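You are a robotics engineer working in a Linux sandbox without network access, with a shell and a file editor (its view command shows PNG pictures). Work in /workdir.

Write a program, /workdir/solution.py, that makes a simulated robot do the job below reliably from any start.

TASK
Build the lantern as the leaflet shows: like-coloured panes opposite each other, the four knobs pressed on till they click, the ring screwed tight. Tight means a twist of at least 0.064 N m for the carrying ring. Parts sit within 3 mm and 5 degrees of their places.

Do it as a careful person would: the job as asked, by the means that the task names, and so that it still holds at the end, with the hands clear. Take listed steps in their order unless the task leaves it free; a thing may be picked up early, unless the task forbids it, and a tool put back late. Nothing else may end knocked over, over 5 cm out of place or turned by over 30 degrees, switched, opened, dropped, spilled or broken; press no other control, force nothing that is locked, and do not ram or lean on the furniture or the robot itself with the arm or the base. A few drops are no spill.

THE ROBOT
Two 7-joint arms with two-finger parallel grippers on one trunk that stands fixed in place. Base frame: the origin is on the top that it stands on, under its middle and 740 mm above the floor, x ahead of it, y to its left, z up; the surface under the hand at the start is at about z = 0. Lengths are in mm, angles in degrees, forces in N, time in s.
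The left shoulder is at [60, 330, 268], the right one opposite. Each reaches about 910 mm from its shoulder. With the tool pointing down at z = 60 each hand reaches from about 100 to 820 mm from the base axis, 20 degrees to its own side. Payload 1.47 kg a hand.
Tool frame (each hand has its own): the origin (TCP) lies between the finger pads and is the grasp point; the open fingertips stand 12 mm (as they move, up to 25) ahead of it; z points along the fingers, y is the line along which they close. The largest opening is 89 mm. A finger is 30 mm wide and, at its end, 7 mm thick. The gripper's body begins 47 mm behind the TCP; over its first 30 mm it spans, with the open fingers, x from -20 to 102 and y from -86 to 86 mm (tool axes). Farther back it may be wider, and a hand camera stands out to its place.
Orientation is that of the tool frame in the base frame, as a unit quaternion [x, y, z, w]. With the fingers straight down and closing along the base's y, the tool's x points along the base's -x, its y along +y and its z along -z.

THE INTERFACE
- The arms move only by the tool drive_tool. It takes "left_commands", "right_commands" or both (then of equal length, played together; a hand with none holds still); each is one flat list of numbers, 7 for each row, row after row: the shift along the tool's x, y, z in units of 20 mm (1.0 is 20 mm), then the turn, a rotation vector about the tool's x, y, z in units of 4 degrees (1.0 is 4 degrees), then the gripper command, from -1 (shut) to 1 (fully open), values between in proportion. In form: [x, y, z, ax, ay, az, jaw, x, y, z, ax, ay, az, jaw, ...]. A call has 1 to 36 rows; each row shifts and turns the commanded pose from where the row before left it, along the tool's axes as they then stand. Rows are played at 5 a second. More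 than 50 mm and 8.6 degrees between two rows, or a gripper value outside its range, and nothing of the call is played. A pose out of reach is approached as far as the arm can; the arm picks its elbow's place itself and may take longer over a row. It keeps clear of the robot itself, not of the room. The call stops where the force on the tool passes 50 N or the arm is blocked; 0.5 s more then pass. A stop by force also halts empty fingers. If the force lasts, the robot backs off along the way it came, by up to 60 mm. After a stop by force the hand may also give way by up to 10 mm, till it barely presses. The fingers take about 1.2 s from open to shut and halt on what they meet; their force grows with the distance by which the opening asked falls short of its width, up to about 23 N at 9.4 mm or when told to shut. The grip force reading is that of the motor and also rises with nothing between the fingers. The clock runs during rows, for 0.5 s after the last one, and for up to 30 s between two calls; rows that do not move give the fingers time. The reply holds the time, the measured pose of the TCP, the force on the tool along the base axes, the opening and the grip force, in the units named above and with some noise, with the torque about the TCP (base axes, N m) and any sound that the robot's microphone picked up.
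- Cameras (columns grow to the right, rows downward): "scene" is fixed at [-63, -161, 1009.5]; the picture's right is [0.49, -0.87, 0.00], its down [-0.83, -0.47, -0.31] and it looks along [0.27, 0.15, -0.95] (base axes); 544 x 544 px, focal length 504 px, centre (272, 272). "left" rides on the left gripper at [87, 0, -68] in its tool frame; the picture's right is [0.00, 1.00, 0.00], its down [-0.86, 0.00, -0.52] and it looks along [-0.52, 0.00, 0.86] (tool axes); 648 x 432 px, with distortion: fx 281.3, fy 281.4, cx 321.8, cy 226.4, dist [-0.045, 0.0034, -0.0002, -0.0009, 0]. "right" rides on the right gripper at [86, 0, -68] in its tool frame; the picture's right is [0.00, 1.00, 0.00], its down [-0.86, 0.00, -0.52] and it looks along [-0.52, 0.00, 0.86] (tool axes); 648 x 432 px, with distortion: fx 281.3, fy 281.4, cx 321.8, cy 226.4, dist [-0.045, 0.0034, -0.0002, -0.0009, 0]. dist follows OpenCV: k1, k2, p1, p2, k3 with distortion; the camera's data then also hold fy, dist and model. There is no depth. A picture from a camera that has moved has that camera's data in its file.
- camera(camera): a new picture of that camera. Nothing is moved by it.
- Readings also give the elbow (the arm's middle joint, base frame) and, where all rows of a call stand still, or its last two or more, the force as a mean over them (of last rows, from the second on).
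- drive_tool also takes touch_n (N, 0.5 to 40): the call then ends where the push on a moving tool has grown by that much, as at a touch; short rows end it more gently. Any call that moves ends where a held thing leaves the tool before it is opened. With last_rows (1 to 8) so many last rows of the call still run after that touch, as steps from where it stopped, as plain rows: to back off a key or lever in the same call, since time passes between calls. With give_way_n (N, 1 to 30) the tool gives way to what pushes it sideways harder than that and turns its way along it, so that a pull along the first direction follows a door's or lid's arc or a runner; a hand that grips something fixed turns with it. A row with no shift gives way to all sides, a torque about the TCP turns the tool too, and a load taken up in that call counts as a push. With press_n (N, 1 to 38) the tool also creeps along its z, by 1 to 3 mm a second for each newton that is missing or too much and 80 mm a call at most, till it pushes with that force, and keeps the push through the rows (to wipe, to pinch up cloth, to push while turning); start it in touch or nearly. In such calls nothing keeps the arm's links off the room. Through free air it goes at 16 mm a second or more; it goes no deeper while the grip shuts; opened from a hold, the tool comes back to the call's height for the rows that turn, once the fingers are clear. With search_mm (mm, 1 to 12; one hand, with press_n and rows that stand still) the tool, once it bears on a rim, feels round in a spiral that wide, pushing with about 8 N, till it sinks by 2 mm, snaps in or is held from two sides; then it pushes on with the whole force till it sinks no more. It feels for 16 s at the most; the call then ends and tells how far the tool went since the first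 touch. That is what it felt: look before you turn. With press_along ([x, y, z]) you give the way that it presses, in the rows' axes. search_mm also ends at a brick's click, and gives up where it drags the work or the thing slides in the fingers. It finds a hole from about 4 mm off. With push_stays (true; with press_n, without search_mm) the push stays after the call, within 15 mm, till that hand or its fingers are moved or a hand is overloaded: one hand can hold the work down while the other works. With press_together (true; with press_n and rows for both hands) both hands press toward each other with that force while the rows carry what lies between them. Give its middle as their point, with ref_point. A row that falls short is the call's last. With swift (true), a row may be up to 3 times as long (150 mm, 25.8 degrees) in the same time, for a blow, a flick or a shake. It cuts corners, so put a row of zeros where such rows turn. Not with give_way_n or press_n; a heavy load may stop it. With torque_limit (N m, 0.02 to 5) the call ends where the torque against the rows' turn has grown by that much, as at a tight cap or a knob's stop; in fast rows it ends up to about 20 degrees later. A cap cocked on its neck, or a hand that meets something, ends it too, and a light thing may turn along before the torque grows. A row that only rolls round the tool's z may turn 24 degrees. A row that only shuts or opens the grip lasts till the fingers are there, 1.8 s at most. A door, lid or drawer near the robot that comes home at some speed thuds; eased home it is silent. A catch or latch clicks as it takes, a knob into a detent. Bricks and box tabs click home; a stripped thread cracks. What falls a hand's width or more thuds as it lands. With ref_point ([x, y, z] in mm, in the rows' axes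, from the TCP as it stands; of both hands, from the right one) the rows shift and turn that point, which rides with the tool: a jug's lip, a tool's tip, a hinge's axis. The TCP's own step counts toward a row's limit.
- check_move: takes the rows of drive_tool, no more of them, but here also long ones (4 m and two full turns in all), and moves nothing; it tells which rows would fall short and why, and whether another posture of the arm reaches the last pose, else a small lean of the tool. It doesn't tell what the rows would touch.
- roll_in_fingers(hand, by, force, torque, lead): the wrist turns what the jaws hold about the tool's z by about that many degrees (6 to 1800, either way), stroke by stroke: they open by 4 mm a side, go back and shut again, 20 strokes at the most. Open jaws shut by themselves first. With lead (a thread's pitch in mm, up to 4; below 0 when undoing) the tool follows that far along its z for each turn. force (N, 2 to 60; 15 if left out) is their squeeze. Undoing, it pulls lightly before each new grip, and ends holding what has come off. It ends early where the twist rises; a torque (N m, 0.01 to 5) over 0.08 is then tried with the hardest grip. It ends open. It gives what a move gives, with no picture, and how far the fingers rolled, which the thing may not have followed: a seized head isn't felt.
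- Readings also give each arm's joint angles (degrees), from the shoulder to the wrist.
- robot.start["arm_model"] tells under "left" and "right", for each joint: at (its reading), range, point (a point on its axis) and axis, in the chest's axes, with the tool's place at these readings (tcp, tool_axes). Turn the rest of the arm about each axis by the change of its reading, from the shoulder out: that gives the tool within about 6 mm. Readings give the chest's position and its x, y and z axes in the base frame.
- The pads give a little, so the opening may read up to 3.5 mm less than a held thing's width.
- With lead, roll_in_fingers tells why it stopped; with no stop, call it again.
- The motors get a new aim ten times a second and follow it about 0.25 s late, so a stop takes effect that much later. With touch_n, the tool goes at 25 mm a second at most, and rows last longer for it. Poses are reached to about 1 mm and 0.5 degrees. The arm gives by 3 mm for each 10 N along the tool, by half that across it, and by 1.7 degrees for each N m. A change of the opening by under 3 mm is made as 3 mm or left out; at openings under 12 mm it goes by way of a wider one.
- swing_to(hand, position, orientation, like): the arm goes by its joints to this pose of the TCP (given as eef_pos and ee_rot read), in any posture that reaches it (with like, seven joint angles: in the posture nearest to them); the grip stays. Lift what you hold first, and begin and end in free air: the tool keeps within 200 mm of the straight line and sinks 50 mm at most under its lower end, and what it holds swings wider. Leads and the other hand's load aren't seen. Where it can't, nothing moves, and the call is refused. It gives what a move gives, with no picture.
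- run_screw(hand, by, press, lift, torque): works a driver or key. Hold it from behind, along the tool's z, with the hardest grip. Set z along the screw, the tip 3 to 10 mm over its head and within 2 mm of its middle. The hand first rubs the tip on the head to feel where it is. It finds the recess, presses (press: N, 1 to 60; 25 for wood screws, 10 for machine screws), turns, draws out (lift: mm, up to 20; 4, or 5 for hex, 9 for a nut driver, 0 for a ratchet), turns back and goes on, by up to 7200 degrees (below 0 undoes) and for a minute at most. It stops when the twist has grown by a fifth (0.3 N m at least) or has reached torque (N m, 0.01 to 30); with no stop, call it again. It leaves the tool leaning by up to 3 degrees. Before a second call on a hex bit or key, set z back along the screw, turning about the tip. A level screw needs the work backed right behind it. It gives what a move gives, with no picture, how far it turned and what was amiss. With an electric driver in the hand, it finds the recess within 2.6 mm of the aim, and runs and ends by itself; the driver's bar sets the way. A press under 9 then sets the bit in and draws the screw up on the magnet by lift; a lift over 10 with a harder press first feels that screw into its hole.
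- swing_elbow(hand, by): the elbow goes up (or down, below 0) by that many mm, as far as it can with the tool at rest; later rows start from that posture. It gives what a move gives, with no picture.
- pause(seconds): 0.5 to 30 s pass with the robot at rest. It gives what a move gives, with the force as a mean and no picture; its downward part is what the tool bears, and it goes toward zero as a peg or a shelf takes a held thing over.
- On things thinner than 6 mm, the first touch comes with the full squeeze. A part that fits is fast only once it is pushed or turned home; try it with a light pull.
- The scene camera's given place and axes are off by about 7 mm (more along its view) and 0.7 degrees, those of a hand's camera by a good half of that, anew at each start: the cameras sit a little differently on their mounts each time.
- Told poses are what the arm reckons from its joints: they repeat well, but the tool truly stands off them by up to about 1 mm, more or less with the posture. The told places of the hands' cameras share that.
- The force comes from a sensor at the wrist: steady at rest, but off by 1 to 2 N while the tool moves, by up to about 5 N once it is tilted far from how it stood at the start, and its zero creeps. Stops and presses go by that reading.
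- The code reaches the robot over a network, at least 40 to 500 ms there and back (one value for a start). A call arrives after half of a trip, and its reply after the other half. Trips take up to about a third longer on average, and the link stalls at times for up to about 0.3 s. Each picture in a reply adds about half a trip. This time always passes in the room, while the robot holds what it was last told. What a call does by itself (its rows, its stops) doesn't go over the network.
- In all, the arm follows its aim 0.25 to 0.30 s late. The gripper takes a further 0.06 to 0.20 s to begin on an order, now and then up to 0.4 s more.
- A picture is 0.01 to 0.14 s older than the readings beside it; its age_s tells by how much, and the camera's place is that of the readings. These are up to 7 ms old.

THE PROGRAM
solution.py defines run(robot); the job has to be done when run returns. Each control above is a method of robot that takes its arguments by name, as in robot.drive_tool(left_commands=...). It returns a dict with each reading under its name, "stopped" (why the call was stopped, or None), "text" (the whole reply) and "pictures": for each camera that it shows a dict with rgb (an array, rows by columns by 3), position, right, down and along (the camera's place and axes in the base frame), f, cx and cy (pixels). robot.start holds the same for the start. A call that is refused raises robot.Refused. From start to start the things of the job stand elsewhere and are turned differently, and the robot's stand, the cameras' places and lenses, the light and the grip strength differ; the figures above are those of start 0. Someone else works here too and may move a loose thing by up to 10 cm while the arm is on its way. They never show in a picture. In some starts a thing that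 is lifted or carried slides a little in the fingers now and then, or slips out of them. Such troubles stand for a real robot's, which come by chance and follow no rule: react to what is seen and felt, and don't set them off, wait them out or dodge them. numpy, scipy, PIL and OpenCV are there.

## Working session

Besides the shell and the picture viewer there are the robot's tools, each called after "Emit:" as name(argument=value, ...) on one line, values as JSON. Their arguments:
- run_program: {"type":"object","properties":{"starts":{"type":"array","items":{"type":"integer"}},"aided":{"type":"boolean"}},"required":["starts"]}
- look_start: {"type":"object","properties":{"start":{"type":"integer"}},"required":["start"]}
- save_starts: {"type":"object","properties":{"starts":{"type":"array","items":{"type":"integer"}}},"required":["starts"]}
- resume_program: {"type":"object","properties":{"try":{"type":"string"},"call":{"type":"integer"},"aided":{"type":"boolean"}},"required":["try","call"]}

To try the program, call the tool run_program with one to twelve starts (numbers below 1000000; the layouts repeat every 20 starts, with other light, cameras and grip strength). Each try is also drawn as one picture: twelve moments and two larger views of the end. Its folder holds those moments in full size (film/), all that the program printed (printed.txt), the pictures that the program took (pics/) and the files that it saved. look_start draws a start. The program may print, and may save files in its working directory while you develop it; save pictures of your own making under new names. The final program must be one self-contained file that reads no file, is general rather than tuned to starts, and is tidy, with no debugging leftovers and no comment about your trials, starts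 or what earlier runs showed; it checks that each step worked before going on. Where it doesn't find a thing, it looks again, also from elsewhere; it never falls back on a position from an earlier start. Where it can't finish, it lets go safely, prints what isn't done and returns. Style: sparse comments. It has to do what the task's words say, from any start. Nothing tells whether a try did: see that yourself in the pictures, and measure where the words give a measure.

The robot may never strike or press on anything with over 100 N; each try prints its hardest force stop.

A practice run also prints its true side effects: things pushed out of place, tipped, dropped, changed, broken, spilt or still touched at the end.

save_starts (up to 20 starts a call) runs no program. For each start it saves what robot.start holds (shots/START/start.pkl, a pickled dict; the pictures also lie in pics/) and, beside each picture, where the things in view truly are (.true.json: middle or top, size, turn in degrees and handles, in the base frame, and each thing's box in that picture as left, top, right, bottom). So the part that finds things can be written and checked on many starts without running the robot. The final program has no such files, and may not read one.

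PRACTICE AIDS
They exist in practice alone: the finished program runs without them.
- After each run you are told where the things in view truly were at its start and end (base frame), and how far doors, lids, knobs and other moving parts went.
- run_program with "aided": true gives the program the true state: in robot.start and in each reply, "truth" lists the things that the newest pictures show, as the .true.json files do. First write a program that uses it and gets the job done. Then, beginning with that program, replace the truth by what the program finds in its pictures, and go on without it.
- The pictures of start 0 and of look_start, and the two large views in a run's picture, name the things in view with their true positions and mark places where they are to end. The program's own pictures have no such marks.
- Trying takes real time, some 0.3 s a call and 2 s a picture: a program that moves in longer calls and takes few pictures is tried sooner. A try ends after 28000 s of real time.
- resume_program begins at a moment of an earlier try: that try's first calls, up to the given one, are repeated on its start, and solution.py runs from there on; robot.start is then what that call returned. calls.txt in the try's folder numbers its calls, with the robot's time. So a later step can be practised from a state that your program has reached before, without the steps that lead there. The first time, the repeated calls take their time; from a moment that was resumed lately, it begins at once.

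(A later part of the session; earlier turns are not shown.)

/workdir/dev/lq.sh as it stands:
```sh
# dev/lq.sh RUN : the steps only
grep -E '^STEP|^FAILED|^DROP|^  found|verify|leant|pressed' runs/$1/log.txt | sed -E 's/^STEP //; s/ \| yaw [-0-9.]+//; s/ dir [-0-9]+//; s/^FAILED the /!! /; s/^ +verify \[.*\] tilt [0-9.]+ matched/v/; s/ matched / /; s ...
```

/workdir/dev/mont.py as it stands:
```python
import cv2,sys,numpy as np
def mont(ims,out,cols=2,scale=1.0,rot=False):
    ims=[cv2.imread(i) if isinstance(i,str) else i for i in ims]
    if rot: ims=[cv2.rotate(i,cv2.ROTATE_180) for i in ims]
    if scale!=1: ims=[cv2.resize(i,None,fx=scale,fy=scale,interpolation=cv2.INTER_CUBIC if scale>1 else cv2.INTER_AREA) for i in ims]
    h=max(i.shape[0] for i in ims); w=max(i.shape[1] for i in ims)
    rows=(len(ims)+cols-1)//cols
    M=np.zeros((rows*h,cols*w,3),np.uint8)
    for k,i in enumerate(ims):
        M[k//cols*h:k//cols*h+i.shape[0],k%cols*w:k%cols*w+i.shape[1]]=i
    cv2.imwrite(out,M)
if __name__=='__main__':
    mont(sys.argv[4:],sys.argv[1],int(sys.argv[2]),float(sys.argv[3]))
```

Emit:
run_program(starts=[154,155,158,159,140,143,145,147,148,153], aided=true)

```text
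start 154: the program ran to its end; ended at 1586 s after 933 calls; force stops 0; side effects: none; picture: runs/025_start154/film.png
truly, at the start (base frame, mm): lantern plinth middle [168.0, 66.0, 34.0], turned 113.0 degrees; copper oil burner middle [384.0, 81.0, 28.0], turned -122.0 degrees; grooved post middle [351.0, 316.0, 78.0], turned -90.0 degrees; red jali pane middle [321.0, -167.0, 63.0], turned 0.0 degrees; grooved post middle [351.0, 266.0, 78.0], turned -90.0 degrees; green jali pane middle [321.0, -267.0, 63.0], turned 0.0 degrees; grooved post middle [351.0, 216.0, 78.0], turned -90.0 degrees; red jali pane middle [321.0, -217.0, 63.0], turned 0.0 degrees; grooved post middle [351.0, 166.0, 78.0], turned -90.0 degrees; green jali pane middle [321.0, -317.0, 63.0], turned 0.0 degrees; domed lantern roof middle [231.0, 246.0, 53.0], turned -90.0 degrees; acorn knob middle [212.0, -337.0, 20.0], turned 146.0 degrees; acorn knob middle [395.0, -285.0, 20.0], turned 98.0 degrees; acorn knob middle [143.0, -240.0, 8.0], turned -166.0 degrees; acorn knob middle [270.0, -117.0, 20.0], turned 160.0 degrees; carrying ring middle [360.0, -10.0, 18.0], turned 30.0 degrees
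truly, at the end (base frame, mm): lantern plinth middle [261.0, 37.0, 34.0], turned 90.0 degrees; grooved post middle [218.0, 80.0, 96.0], turned 178.0 degrees; red jali pane middle [218.0, 37.0, 97.0], turned 90.0 degrees; grooved post middle [304.0, -6.0, 96.0], turned -90.0 degrees; grooved post middle [218.0, -6.0, 96.0], turned 90.0 degrees; green jali pane middle [261.0, -6.0, 97.0], turned -1.0 degrees; domed lantern roof middle [261.0, 37.0, 178.0], turned -90.0 degrees; acorn knob middle [218.0, -6.0, 161.0], turned -23.0 degrees; acorn knob middle [304.0, -6.0, 161.0], turned -56.0 degrees; acorn knob middle [218.0, 80.0, 161.0], turned -89.0 degrees; acorn knob middle [304.0, 80.0, 161.0], turned -78.0 degrees; carrying ring middle [261.0, 37.0, 224.0], turned -56.0 degrees

start 155: the program ran to its end; ended at 1431 s after 914 calls; force stops 0; side effects: none; picture: runs/025_start155/film.png
truly, at the start (base frame, mm): lantern plinth middle [241.0, -4.0, 34.0], turned -90.0 degrees; copper oil burner middle [434.0, -80.0, 18.0], turned 111.0 degrees; grooved post middle [351.0, 316.0, 78.0], turned -90.0 degrees; red jali pane middle [321.0, -167.0, 63.0], turned 0.0 degrees; grooved post middle [351.0, 266.0, 78.0], turned -90.0 degrees; green jali pane middle [321.0, -267.0, 63.0], turned 0.0 degrees; grooved post middle [351.0, 216.0, 78.0], turned -90.0 degrees; red jali pane middle [321.0, -217.0, 63.0], turned 0.0 degrees; grooved post middle [351.0, 166.0, 78.0], turned -90.0 degrees; green jali pane middle [321.0, -317.0, 63.0], turned 0.0 degrees; domed lantern roof middle [231.0, 246.0, 53.0], turned -90.0 degrees; acorn knob middle [168.0, -154.0, 20.0], turned -147.0 degrees; acorn knob middle [223.0, 101.0, 20.0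], turned -145.0 degrees; acorn knob middle [173.0, -352.0, 20.0], turned -60.0 degrees; acorn knob middle [202.0, -264.0, 20.0], turned 88.0 degrees; carrying ring middle [410.0, -148.0, 13.0], turned 139.0 degrees
truly, at the end (base frame, mm): lantern plinth middle [282.0, -23.0, 34.0], turned -90.0 degrees; grooved post middle [239.0, 20.0, 96.0], turned 180.0 degrees; red jali pane middle [239.0, -23.0, 97.0], turned 90.0 degrees; grooved post middle [239.0, -66.0, 96.0], turned -90.0 degrees; green jali pane middle [282.0, 19.0, 97.0], turned 0.0 degrees; grooved post middle [325.0, 20.0, 96.0], turned -90.0 degrees; red jali pane middle [325.0, -23.0, 97.0], turned 89.0 degrees; grooved post middle [325.0, -67.0, 96.0], turned -90.0 degrees; domed lantern roof middle [282.0, -23.0, 178.0], turned -90.0 degrees; acorn knob middle [238.0, -67.0, 161.0], turned -101.0 degrees; acorn knob middle [325.0, -67.0, 161.0], turned -73.0 degrees; acorn knob middle [325.0, 20.0, 161.0], turned 34.0 degrees; carrying ring middle [410.0, -148.0, 13.0], turned 139.0 degrees
Not done: knob, ring (the knob is no longer where it was).

start 158: the program ran to its end; ended at 1486 s after 916 calls; force stops 0; side effects: none; picture: runs/025_start158/film.png
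truly, at the start (base frame, mm): lantern plinth middle [306.0, 141.0, 34.0], turned -97.0 degrees; copper oil burner middle [479.0, -171.0, 19.0], turned -81.0 degrees; grooved post middle [401.0, 366.0, 78.0], turned -90.0 degrees; red jali pane middle [371.0, -117.0, 63.0], turned 0.0 degrees; grooved post middle [401.0, 316.0, 78.0], turned -90.0 degrees; green jali pane middle [371.0, -217.0, 63.0], turned 0.0 degrees; grooved post middle [401.0, 266.0, 78.0], turned -90.0 degrees; red jali pane middle [371.0, -167.0, 63.0], turned 0.0 degrees; grooved post middle [401.0, 216.0, 78.0], turned -90.0 degrees; green jali pane middle [371.0, -267.0, 63.0], turned 0.0 degrees; domed lantern roof middle [281.0, 296.0, 53.0], turned -90.0 degrees; acorn knob middle [183.0, -107.0, 8.0], turned -137.0 degrees; acorn knob middle [272.0, -16.0, 20.0], turned -24.0 degrees; acorn knob middle [183.0, -74.0, 8.0], turned 162.0 degrees; acorn knob middle [230.0, -144.0, 20.0], turned -33.0 degrees; carrying ring middle [455.0, 221.0, 14.0], turned 41.0 degrees
truly, at the end (base frame, mm): lantern plinth middle [300.0, 116.0, 34.0], turned -91.0 degrees; grooved post middle [257.0, 74.0, 96.0], turned 179.0 degrees; red jali pane middle [300.0, 73.0, 97.0], turned -1.0 degrees; grooved post middle [343.0, 73.0, 96.0], turned -91.0 degrees; green jali pane middle [257.0, 117.0, 97.0], turned 89.0 degrees; grooved post middle [258.0, 160.0, 96.0], turned -90.0 degrees; green jali pane middle [344.0, 116.0, 97.0], turned 89.0 degrees; domed lantern roof middle [301.0, 116.0, 178.0], turned -92.0 degrees; acorn knob middle [343.0, 73.0, 161.0], turned 40.0 degrees; acorn knob middle [258.0, 160.0, 161.0], turned 49.0 degrees; acorn knob middle [256.0, 74.0, 161.0], turned 78.0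 degrees; acorn knob middle [344.0, 159.0, 161.0], turned 57.0 degrees; carrying ring middle [301.0, 116.0, 224.0], turned -126.0 degrees

start 159: the program ran to its end; ended at 1112 s after 603 calls; force stops 0; side effects: none; picture: runs/025_start159/film.png
truly, at the start (base frame, mm): lantern plinth middle [218.0, 174.0, 34.0], turned 7.0 degrees; copper oil burner middle [478.0, 171.0, 18.0], turned 42.0 degrees; grooved post middle [401.0, 416.0, 78.0], turned -90.0 degrees; red jali pane middle [371.0, -67.0, 63.0], turned 0.0 degrees; grooved post middle [401.0, 366.0, 78.0], turned -90.0 degrees; green jali pane middle [371.0, -167.0, 63.0], turned 0.0 degrees; grooved post middle [401.0, 316.0, 78.0], turned -90.0 degrees; red jali pane middle [371.0, -117.0, 63.0], turned 0.0 degrees; grooved post middle [401.0, 266.0, 78.0], turned -90.0 degrees; green jali pane middle [371.0, -217.0, 63.0], turned 0.0 degrees; domed lantern roof middle [281.0, 346.0, 53.0], turned -90.0 degrees; acorn knob middle [212.0, -244.0, 20.0], turned 137.0 degrees; acorn knob middle [438.0, -254.0, 20.0], turned -96.0 degrees; acorn knob middle [166.0, 24.0, 8.0], turned 9.0 degrees; acorn knob middle [308.0, 65.0, 20.0], turned -104.0 degrees; carrying ring middle [462.0, -99.0, 13.0], turned 55.0 degrees
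truly, at the end (base frame, mm): lantern plinth middle [300.0, 158.0, 34.0], turned 0.0 degrees; red jali pane middle [257.0, 157.0, 97.0], turned 90.0 degrees; grooved post middle [257.0, 200.0, 96.0], turned -90.0 degrees; grooved post middle [257.0, 114.0, 96.0], turned -90.0 degrees; grooved post middle [343.0, 115.0, 96.0], turned -90.0 degrees; green jali pane middle [300.0, 115.0, 97.0], turned 1.0 degrees; domed lantern roof middle [300.0, 158.0, 178.0], turned -89.0 degrees; acorn knob middle [257.0, 114.0, 161.0], turned -93.0 degrees; acorn knob middle [343.0, 115.0, 161.0], turned -57.0 degrees; acorn knob middle [343.0, 201.0, 161.0], turned 146.0 degrees; acorn knob middle [296.0, 81.0, 20.0], turned 123.0 degrees; carrying ring middle [463.0, -99.0, 13.0], turned 55.0 degrees
Not done: knob, ring (no knob can be taken).

start 140: the program ran to its end; ended at 2098 s after 867 calls; force stops 0; side effects: none; picture: runs/025_start140/film.png
truly, at the start (base frame, mm): lantern plinth middle [205.0, 35.0, 34.0], turned -179.0 degrees; copper oil burner middle [431.0, 267.0, 19.0], turned -70.0 degrees; grooved post middle [351.0, 416.0, 78.0], turned -90.0 degrees; red jali pane middle [321.0, -67.0, 63.0], turned 0.0 degrees; grooved post middle [351.0, 366.0, 78.0], turned -90.0 degrees; green jali pane middle [321.0, -167.0, 63.0], turned 0.0 degrees; grooved post middle [351.0, 316.0, 78.0], turned -90.0 degrees; red jali pane middle [321.0, -117.0, 63.0], turned 0.0 degrees; grooved post middle [351.0, 266.0, 78.0], turned -90.0 degrees; green jali pane middle [321.0, -217.0, 63.0], turned 0.0 degrees; domed lantern roof middle [231.0, 346.0, 53.0], turned -90.0 degrees; acorn knob middle [411.0, -235.0, 10.0], turned -8.0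 degrees; acorn knob middle [143.0, -276.0, 8.0], turned -167.0 degrees; acorn knob middle [238.0, -132.0, 20.0], turned -138.0 degrees; acorn knob middle [345.0, -284.0, 8.0], turned 120.0 degrees; carrying ring middle [327.0, 167.0, 18.0], turned -89.0 degrees
truly, at the end (base frame, mm): lantern plinth middle [291.0, 56.0, 34.0], turned 180.0 degrees; red jali pane middle [248.0, 56.0, 97.0], turned 90.0 degrees; grooved post middle [248.0, 13.0, 96.0], turned -90.0 degrees; grooved post middle [248.0, 99.0, 96.0], turned -90.0 degrees; domed lantern roof middle [291.0, 56.0, 178.0], turned -90.0 degrees; acorn knob middle [412.0, -235.0, 10.0], turned -13.0 degrees; acorn knob middle [143.0, -276.0, 8.0], turned -167.0 degrees; acorn knob middle [334.0, 13.0, 161.0], turned -116.0 degrees; acorn knob middle [334.0, 99.0, 161.0], turned 32.0 degrees; carrying ring middle [327.0, 167.0, 18.0], turned -89.0 degrees
Not done: knob, ring (the knob is no longer where it was).

start 143: the program ran to its end; ended at 1937 s after 931 calls; force stops 0; side effects: none; picture: runs/025_start143/film.png
truly, at the start (base frame, mm): lantern plinth middle [194.0, -71.0, 31.0], turned -177.0 degrees; copper oil burner middle [341.0, 179.0, 28.0], turned 150.0 degrees; grooved post middle [401.0, 416.0, 78.0], turned -90.0 degrees; red jali pane middle [371.0, -72.0, 62.0], turned 0.0 degrees; grooved post middle [401.0, 366.0, 78.0], turned -90.0 degrees; green jali pane middle [372.0, -172.0, 62.0], turned 0.0 degrees; grooved post middle [401.0, 316.0, 78.0], turned -90.0 degrees; red jali pane middle [371.0, -122.0, 62.0], turned 0.0 degrees; grooved post middle [401.0, 266.0, 78.0], turned -90.0 degrees; green jali pane middle [372.0, -222.0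, 62.0], turned 0.0 degrees; domed lantern roof middle [281.0, 346.0, 53.0], turned -90.0 degrees; acorn knob middle [305.0, -236.0, 20.0], turned -100.0 degrees; acorn knob middle [195.0, 147.0, 8.0], turned 88.0 degrees; acorn knob middle [406.0, -250.0, 20.0], turned -94.0 degrees; acorn knob middle [188.0, 116.0, 8.0], turned 122.0 degrees; carrying ring middle [434.0, 115.0, 18.0], turned 74.0 degrees
truly, at the end (base frame, mm): lantern plinth middle [333.0, 56.0, 34.0], turned -179.0 degrees; grooved post middle [290.0, 98.0, 96.0], turned -179.0 degrees; red jali pane middle [290.0, 55.0, 97.0], turned 90.0 degrees; grooved post middle [290.0, 12.0, 96.0], turned -180.0 degrees; grooved post middle [375.0, 99.0, 96.0], turned -89.0 degrees; red jali pane middle [376.0, 56.0, 97.0], turned 91.0 degrees; grooved post middle [376.0, 13.0, 96.0], turned -89.0 degrees; domed lantern roof middle [333.0, 55.0, 178.0], turned -180.0 degrees; acorn knob middle [376.0, 13.0, 161.0], turned -54.0 degrees; acorn knob middle [290.0, 98.0, 161.0], turned 75.0 degrees; acorn knob middle [375.0, 99.0, 161.0], turned 48.0 degrees; acorn knob middle [290.0, 12.0, 161.0], turned 148.0 degrees; carrying ring middle [434.0, 115.0, 18.0], turned 75.0 degrees
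Not done: ring (the ring is no longer where it was).

start 145: the program ran to its end; ended at 1265 s after 768 calls; force stops 0; side effects: none; picture: runs/025_start145/film.png
truly, at the start (base frame, mm): lantern plinth middle [238.0, -8.0, 34.0], turned -89.0 degrees; copper oil burner middle [421.0, 190.0, 19.0], turned -82.0 degrees; grooved post middle [340.0, 315.0, 78.0], turned -89.0 degrees; red jali pane middle [323.0, -169.0, 63.0], turned 1.0 degrees; grooved post middle [342.0, 265.0, 78.0], turned -89.0 degrees; green jali pane middle [325.0, -269.0, 63.0], turned 1.0 degrees; grooved post middle [343.0, 215.0, 78.0], turned -89.0 degrees; red jali pane middle [324.0, -219.0, 63.0], turned 1.0 degrees; grooved post middle [344.0, 165.0, 78.0], turned -89.0 degrees; green jali pane middle [326.0, -319.0, 63.0], turned 1.0 degrees; domed lantern roof middle [222.0, 242.0, 53.0], turned -89.0 degrees; acorn knob middle [184.0, -99.0, 20.0], turned 117.0 degrees; acorn knob middle [218.0, 96.0, 20.0], turned -102.0 degrees; acorn knob middle [249.0, -141.0, 20.0], turned 119.0 degrees; acorn knob middle [267.0, -355.0, 20.0], turned -136.0 degrees; carrying ring middle [282.0, 118.0, 18.0], turned 133.0 degrees
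truly, at the end (base frame, mm): lantern plinth middle [308.0, -15.0, 34.0], turned -88.0 degrees; grooved post middle [263.0, 26.0, 96.0], turned -88.0 degrees; red jali pane middle [264.0, -16.0, 97.0], turned 92.0 degrees; grooved post middle [266.0, -60.0, 96.0], turned -178.0 degrees; green jali pane middle [307.0, 28.0, 97.0], turned 2.0 degrees; grooved post middle [349.0, 29.0, 96.0], turned -88.0 degrees; red jali pane middle [351.0, -15.0, 97.0], turned 91.0 degrees; grooved post middle [352.0, -57.0, 96.0], turned -89.0 degrees; domed lantern roof middle [308.0, -16.0, 178.0], turned -88.0 degrees; acorn knob middle [266.0, -60.0, 161.0], turned -169.0 degrees; acorn knob middle [352.0, -57.0, 161.0], turned -70.0 degrees; acorn knob middle [349.0, 29.0, 161.0], turned 73.0 degrees; acorn knob middle [263.0, 26.0, 161.0], turned 164.0 degrees; carrying ring middle [427.0, 41.0, 6.0], turned -41.0 degrees
Not done: ring (no ring can be taken).

start 147: the program ran to its end; ended at 1352 s after 867 calls; force stops 0; side effects: none; picture: runs/025_start147/film.png
truly, at the start (base frame, mm): lantern plinth middle [241.0, 86.0, 34.0], turned 36.0 degrees; copper oil burner middle [488.0, 229.0, 19.0], turned 50.0 degrees; grooved post middle [415.0, 405.0, 78.0], turned -91.0 degrees; red jali pane middle [373.0, -77.0, 63.0], turned -1.0 degrees; grooved post middle [414.0, 355.0, 78.0], turned -91.0 degrees; green jali pane middle [371.0, -177.0, 63.0], turned -1.0 degrees; grooved post middle [413.0, 305.0, 78.0], turned -91.0 degrees; red jali pane middle [372.0, -127.0, 63.0], turned -1.0 degrees; grooved post middle [411.0, 255.0, 78.0], turned -91.0 degrees; green jali pane middle [370.0, -227.0, 63.0], turned -1.0 degrees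; domed lantern roof middle [293.0, 338.0, 53.0], turned -91.0 degrees; acorn knob middle [268.0, -127.0, 20.0], turned -157.0 degrees; acorn knob middle [408.0, -265.0, 20.0], turned -141.0 degrees; acorn knob middle [193.0, -186.0, 8.0], turned 111.0 degrees; acorn knob middle [476.0, -226.0, 8.0], turned -12.0 degrees; carrying ring middle [400.0, 188.0, 18.0], turned 17.0 degrees
truly, at the end (base frame, mm): lantern plinth middle [297.0, 38.0, 34.0], turned -1.0 degrees; grooved post middle [255.0, 81.0, 96.0], turned 179.0 degrees; red jali pane middle [254.0, 38.0, 97.0], turned -91.0 degrees; grooved post middle [253.0, -5.0, 96.0], turned 179.0 degrees; grooved post middle [339.0, -6.0, 96.0], turned -91.0 degrees; green jali pane middle [296.0, -6.0, 97.0], turned -1.0 degrees; domed lantern roof middle [297.0, 37.0, 178.0], turned -92.0 degrees; acorn knob middle [339.0, -6.0, 161.0], turned -58.0 degrees; acorn knob middle [253.0, -5.0, 161.0], turned -65.0 degrees; acorn knob middle [341.0, 80.0, 161.0], turned -80.0 degrees; acorn knob middle [255.0, 81.0, 161.0], turned -95.0 degrees; carrying ring middle [297.0, 37.0, 224.0], turned -56.0 degrees

start 148: the program ran to its end; ended at 1386 s after 870 calls; force stops 0; side effects: none; picture: runs/025_start148/film.png
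truly, at the start (base frame, mm): lantern plinth middle [221.0, -78.0, 34.0], turned -55.0 degrees; copper oil burner middle [421.0, 44.0, 19.0], turned -67.0 degrees; grooved post middle [342.0, 268.0, 78.0], turned -89.0 degrees; red jali pane middle [322.0, -216.0, 63.0], turned 1.0 degrees; grooved post middle [343.0, 218.0, 78.0], turned -89.0 degrees; green jali pane middle [324.0, -316.0, 63.0], turned 1.0 degrees; grooved post middle [344.0, 168.0, 78.0], turned -89.0 degrees; red jali pane middle [323.0, -266.0, 63.0], turned 1.0 degrees; grooved post middle [345.0, 118.0, 78.0], turned -89.0 degrees; green jali pane middle [325.0, -366.0, 63.0], turned 1.0 degrees; domed lantern roof middle [224.0, 195.0, 53.0], turned -89.0 degrees; acorn knob middle [184.0, -237.0, 20.0], turned 35.0 degrees; acorn knob middle [204.0, -293.0, 20.0], turned 76.0 degrees; acorn knob middle [255.0, -210.0, 20.0], turned -76.0 degrees; acorn knob middle [362.0, -402.0, 20.0], turned 139.0 degrees; carrying ring middle [404.0, -76.0, 13.0], turned 108.0 degrees
truly, at the end (base frame, mm): lantern plinth middle [278.0, -62.0, 34.0], turned -88.0 degrees; grooved post middle [234.0, -21.0, 96.0], turned -178.0 degrees; red jali pane middle [236.0, -64.0, 97.0], turned 92.0 degrees; grooved post middle [237.0, -107.0, 96.0], turned -88.0 degrees; green jali pane middle [277.0, -19.0, 97.0], turned 3.0 degrees; grooved post middle [320.0, -17.0, 96.0], turned -87.0 degrees; domed lantern roof middle [278.0, -62.0, 178.0], turned -177.0 degrees; acorn knob middle [237.0, -107.0, 161.0], turned -83.0 degrees; acorn knob middle [320.0, -17.0, 161.0], turned -98.0 degrees; acorn knob middle [323.0, -103.0, 161.0], turned 155.0 degrees; acorn knob middle [234.0, -21.0, 161.0],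 turned 46.0 degrees; carrying ring middle [404.0, -76.0, 13.0], turned 108.0 degrees
Not done: ring (no ring can be taken).

start 153: the program ran to its end; ended at 1249 s after 819 calls; force stops 0; side effects: none; picture: runs/025_start153/film.png
truly, at the start (base frame, mm): lantern plinth middle [241.0, 97.0, 34.0], turned 98.0 degrees; copper oil burner middle [442.0, 147.0, 28.0], turned 90.0 degrees; grooved post middle [401.0, 316.0, 78.0], turned -90.0 degrees; red jali pane middle [371.0, -167.0, 63.0], turned 0.0 degrees; grooved post middle [401.0, 266.0, 78.0], turned -90.0 degrees; green jali pane middle [371.0, -267.0, 63.0], turned 0.0 degrees; grooved post middle [401.0, 216.0, 78.0], turned -90.0 degrees; red jali pane middle [371.0, -217.0, 63.0], turned 0.0 degrees; grooved post middle [401.0, 166.0, 78.0], turned -90.0 degrees; green jali pane middle [371.0, -317.0, 63.0], turned 0.0 degrees; domed lantern roof middle [281.0, 246.0, 53.0], turned -90.0 degrees; acorn knob middle [295.0, -190.0, 20.0], turned 77.0 degrees; acorn knob middle [447.0, -241.0, 20.0], turned -138.0 degrees; acorn knob middle [315.0, -140.0, 20.0], turned 168.0 degrees; acorn knob middle [272.0, -59.0, 20.0], turned 157.0 degrees; carrying ring middle [448.0, 11.0, 18.0], turned 173.0 degrees
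truly, at the end (base frame, mm): lantern plinth middle [290.0, 66.0, 34.0], turned 89.0 degrees; grooved post middle [333.0, 22.0, 96.0], turned 179.0 degrees; red jali pane middle [247.0, 67.0, 97.0], turned 89.0 degrees; grooved post middle [334.0, 108.0, 96.0], turned -91.0 degrees; grooved post middle [248.0, 109.0, 96.0], turned -91.0 degrees; red jali pane middle [333.0, 65.0, 97.0], turned 89.0 degrees; grooved post middle [247.0, 23.0, 96.0], turned -91.0 degrees; domed lantern roof middle [290.0, 66.0, 178.0], turned -92.0 degrees; acorn knob middle [333.0, 22.0, 161.0], turned -94.0 degrees; acorn knob middle [248.0, 109.0, 161.0], turned 62.0 degrees; acorn knob middle [334.0, 108.0, 161.0], turned 35.0 degrees; acorn knob middle [247.0, 23.0, 161.0], turned -78.0 degrees; carrying ring middle [290.0, 66.0, 224.0], turned 151.0 degrees
```

```bash
cd /workdir; for n in 155 159 140 143 145 148; do echo "== $n"; bash dev/lq.sh 025_start$n | sed -E 's/^.*mount roof @[0-9]+;//; s/ @[0-9]+//g; s/fetch knob;(fetch knob;)?mount knob;(click knob;)?/[K]/g; s/ is no longer where it was/ gone/g' | cut -c1-900; done
```

```text
== 155
v 0.92;[K]fetch knob;put_down left;[K]fetch knob;put_down left;[K]fetch knob;!! knob gone;search knob;fetch knob;!! knob gone;search knob;fetch knob;!! knob gone;search knob;fetch knob;!! knob gone;search knob;fetch knob;!! knob gone;search knob;fetch knob;!! knob gone;search knob;fetch knob;!! knob gone;search knob;fetch knob;!! knob gone;search knob;fetch knob;!! knob gone;search knob;fetch knob;!! knob gone;search knob;fetch knob;!! knob gone;search knob;fetch knob;!! knob gone;search knob;fetch knob;!! knob gone;
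== 159
v 0.78;[K][K]fetch knob;!! knob slipped;search knob;fetch knob;put_down left;[K]fetch knob;fetch knob;FAILED no knob can be taken;fetch knob;FAILED no knob can be taken;fetch knob;FAILED no knob can be taken;fetch knob;FAILED no knob can be taken;fetch knob;FAILED no knob can be taken;fetch knob;FAILED no knob can be taken;fetch knob;FAILED no knob can be taken;fetch knob;FAILED no knob can be taken;fetch knob;FAILED no knob can be taken;fetch knob;FAILED no knob can be taken;fetch knob;FAILED no knob can be taken;fetch knob;FAILED no knob can be taken;fetch knob;FAILED no knob can be taken;
== 140
v 0.92;fetch knob;put_down left;[K]fetch knob;put_down left;[K]fetch knob;!! knob gone;search knob;fetch knob;!! knob gone;search knob;fetch knob;!! knob gone;search knob;fetch knob;!! knob gone;search knob;fetch knob;!! knob gone;search knob;fetch knob;!! knob gone;search knob;fetch knob;!! knob gone;search knob;fetch knob;!! knob gone;search knob;fetch knob;!! knob gone;search knob;fetch knob;!! knob gone;search knob;fetch knob;!! knob gone;search knob;fetch knob;!! knob gone;search knob;fetch knob;!! knob gone;
== 143
v 0.77;[K]fetch knob;put_down right;fetch knob;fetch knob;put_down right;[K]fetch knob;put_down right;[K]fetch knob;put_down right;[K]fetch ring;!! ring gone;search ring;fetch ring;!! ring gone;search ring;fetch ring;!! ring gone;search ring;fetch ring;!! ring gone;search ring;fetch ring;!! ring gone;search ring;fetch ring;!! ring gone;search ring;fetch ring;!! ring gone;search ring;fetch ring;!! ring gone;search ring;fetch ring;!! ring gone;search ring;fetch ring;!! ring gone;search ring;fetch ring;!! ring gone;search ring;fetch ring;!! ring gone;search ring;fetch ring;!! ring gone;
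== 145
v 0.85;[K][K]fetch knob;put_down left;[K]!! right hand cannot get out of the way;click knob;!! knob does not click;click knob;fetch knob;put_down left;[K]fetch ring;fetch ring;mount ring;pressed, short by 3.3;screw ring;!! ring is not on its thread;search ring;FAILED no hand can get there;fetch ring;FAILED no ring can be taken;fetch ring;fetch ring;FAILED no ring can be taken;fetch ring;FAILED no ring can be taken;fetch ring;FAILED no ring can be taken;fetch ring;FAILED no ring can be taken;fetch ring;FAILED no ring can be taken;fetch ring;FAILED no ring can be taken;fetch ring;FAILED no ring can be taken;fetch ring;FAILED no ring can be taken;fetch ring;FAILED no ring can be taken;fetch ring;FAILED no ring can be taken;
== 148
v 0.71;fetch knob;!! knob slipped;search knob;fetch knob;put_down left;[K]fetch knob;put_down left;fetch knob;fetch knob;!! knob gone;search knob;fetch knob;put_down left;[K]fetch knob;put_down left;[K]fetch knob;put_down right;fetch knob;fetch knob;!! knob slipped;search knob;[K]!! knob slipped;search knob;[K]fetch ring;FAILED no hand can get there;fetch ring;FAILED no ring can be taken;fetch ring;FAILED no ring can be taken;fetch ring;FAILED no ring can be taken;fetch ring;FAILED no ring can be taken;fetch ring;FAILED no ring can be taken;fetch ring;FAILED no ring can be taken;fetch ring;FAILED no ring can be taken;fetch ring;FAILED no ring can be taken;fetch ring;FAILED no ring can be taken;fetch ring;FAILED no ring can be taken;fetch ring;FAILED no ring can be taken;fetch ring;FAILED no ring can be taken;
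```

```bash
cd /workdir; ls; wc -l src/*; ls runs | tail -12; cat dev/lq.sh dev/lg.sh; cat dev/lib.py
```

```text
__pycache__
dev
pics
runs
shots
solution.py
src
src_ctx10
src_ctx12
src_ctx5
src_ctx6
src_ctx8
src_ctx9
start0
   186 src/p1.py
   203 src/p2.py
   333 src/p3.py
   278 src/p4.py
   337 src/p5.py
   286 src/p6.py
   178 src/p7.py
   309 src/p8.py
   391 src/p9.py
  2501 total
024_start138
024_start139
025_start140
025_start143
025_start145
025_start147
025_start148
025_start153
025_start154
025_start155
025_start158
025_start159
# dev/lq.sh RUN : the steps only
grep -E '^STEP|^FAILED|^DROP|^  found|verify|leant|pressed' runs/$1/log.txt | sed -E 's/^STEP //; s/ \| yaw [-0-9.]+//; s/ dir [-0-9]+//; s/^FAILED the /!! /; s/^ +verify \[.*\] tilt [0-9.]+ matched/v/; s/ matched / /; s/^ +//' | cut -c1-90 | tr '\n' ';' | sed -E 's/fetch (post|pane) @[0-9]+;mount (post|pane) @[0-9]+;v ([0-9.]+);/[\1 \3]/g'; echo
# dev/lg.sh RUN [all]  : log without the motion lines
if [ -z "$2" ]; then grep -vE '^ +[0-9]+\.[0-9] [lr] \[|^  pic|^ route|ident|redness' runs/$1/log.txt | cut -c1-200; else cut -c1-260 runs/$1/log.txt; fi
import pickle,glob,sys,time,re,os
sys.path.insert(0,'/workdir/dev')
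from mont import mont
for _f in sorted(glob.glob('/workdir/src/p*.py')): exec(compile(open(_f).read(),_f,'exec'))
VERB=[0]
def tlog(*a): pass
def log(*a):
    if VERB[0]: print(*a)
np.set_printoptions(suppress=True,linewidth=170,precision=2)
def LV(n,lenses):
    r=pickle.load(open(n if n.endswith('.pkl') else '/workdir/runs/'+n+'.pkl','rb'));h,c=list(r['pictures'].items())[0]
    st=r['state'];v=View(c,lenses.setdefault(h,Lens()),np.array(st[h+'_eef_pos']),st[h+'_opening']);v.truth=r.get('truth');v.hand=h;v.state=st;v.name=n;return v
def draw(v,X,s=2,box=None,col=(255,0,255),m=12,size=None):
    uv=v.project(np.asarray(X)[:,:3]);im=v.rgb[:,:,::-1]
    if box is None: box=(0,0,im.shape[1],im.shape[0])
    if box=='auto':
        lo=np.clip(uv.min(0)-m,0,[640,424]).astype(int);hi=np.maximum((uv.max(0)+m).astype(int),lo+8);box=(*lo,*hi)
    im=np.ascontiguousarray(im[box[1]:box[3],box[0]:box[2]])
    if size: s=size/max(im.shape[:2])
    im=cv2.resize(im,None,fx=s,fy=s,interpolation=cv2.INTER_CUBIC)
    for u in ((uv-box[:2]+.5)*s-.5).clip(-99,3000): cv2.circle(im,(int(u[0]*16),int(u[1]*16)),12,col,-1,cv2.LINE_AA,4)
    return im
def cut(v,o,a,b,ar,br,s=10,step=5,gamma=.8):
    i=np.arange(ar[0],ar[1],1/s);j=np.arange(br[1],br[0],-1/s)
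    X=np.array(o,float)+i[None,:,None]*np.array(a,float)+j[:,None,None]*np.array(b,float)
    uv=v.project(X).astype(np.float32)
    im=cv2.remap(v.rgb[:,:,::-1].copy(),uv[...,0],uv[...,1],cv2.INTER_CUBIC)
    im=(255*(im/255.)**gamma).astype(np.uint8);ov=im.copy()
    for x in range(-(-ar[0]//step)*step,ar[1],step):
        X=int((x-ar[0])*s);cv2.line(ov,(X,0),(X,im.shape[0]),(255,255,0),1);cv2.putText(im,str(x),(X+2,12),0,.38,(0,255,255),1)
    for y in range(-(-br[0]//step)*step,br[1],step):
        Y=int((br[1]-y)*s);cv2.line(ov,(0,Y),(im.shape[1],Y),(255,255,0),1);cv2.putText(im,str(y),(2,Y-2),0,.38,(0,255,255),1)
    return cv2.addWeighted(im,.75,ov,.25,0)
def TT(v,k): return [t for t in v.truth if k in t['name']]
def tpose(t): return flat(*t['centre'][:2],t['foot_top_z'][0],t['yaw'])
def ps(p): return '(%.1f %.1f %.1f | yaw %.1f tilt %.1f dir %.0f)'%(*p[:3,3],heading(p[:3,0]),tilt(p),heading(p[:3,2]))
def RV(run,n):
    f=glob.glob('/workdir/runs/%s/%03d_*.pkl'%(run,n))[0];r=pickle.load(open(f,'rb'));h,c=list(r['pictures'].items())[0];st=r['state']
    L=Lens();L.fix=r['fix'];L.offsets=[r['offset']]*9;L.felt=r.get('felt',L.felt);v=View(c,L,np.array(st[h+'_eef_pos']),st[h+'_opening']);v.truth=r.get('truth');v.hand=h;v.state=st;v.name=f;v.held=r.get('held');v.scene=r.get('scene');return v
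KINDS={k.name:k for k in (KNOB,RING,BURNER,POST,PANE,ROOF,PLINTH)}
def SC(v):
    S=Scene(FAKE);S.tray=v.scene['tray'];S.leaflet=v.scene['leaflet']
    for k,p,s,l,r in v.scene['parts']: S.parts.append(Part(KINDS[k],p,state=s));S.parts[-1].leaning=l;S.parts[-1].red=r
    return S
class _F:
    offering=False
    def __init__(s,n,y): s.name=n;s.base=np.array([60,y,268.])
FAKE=[_F('left',330),_F('right',-330)]
```

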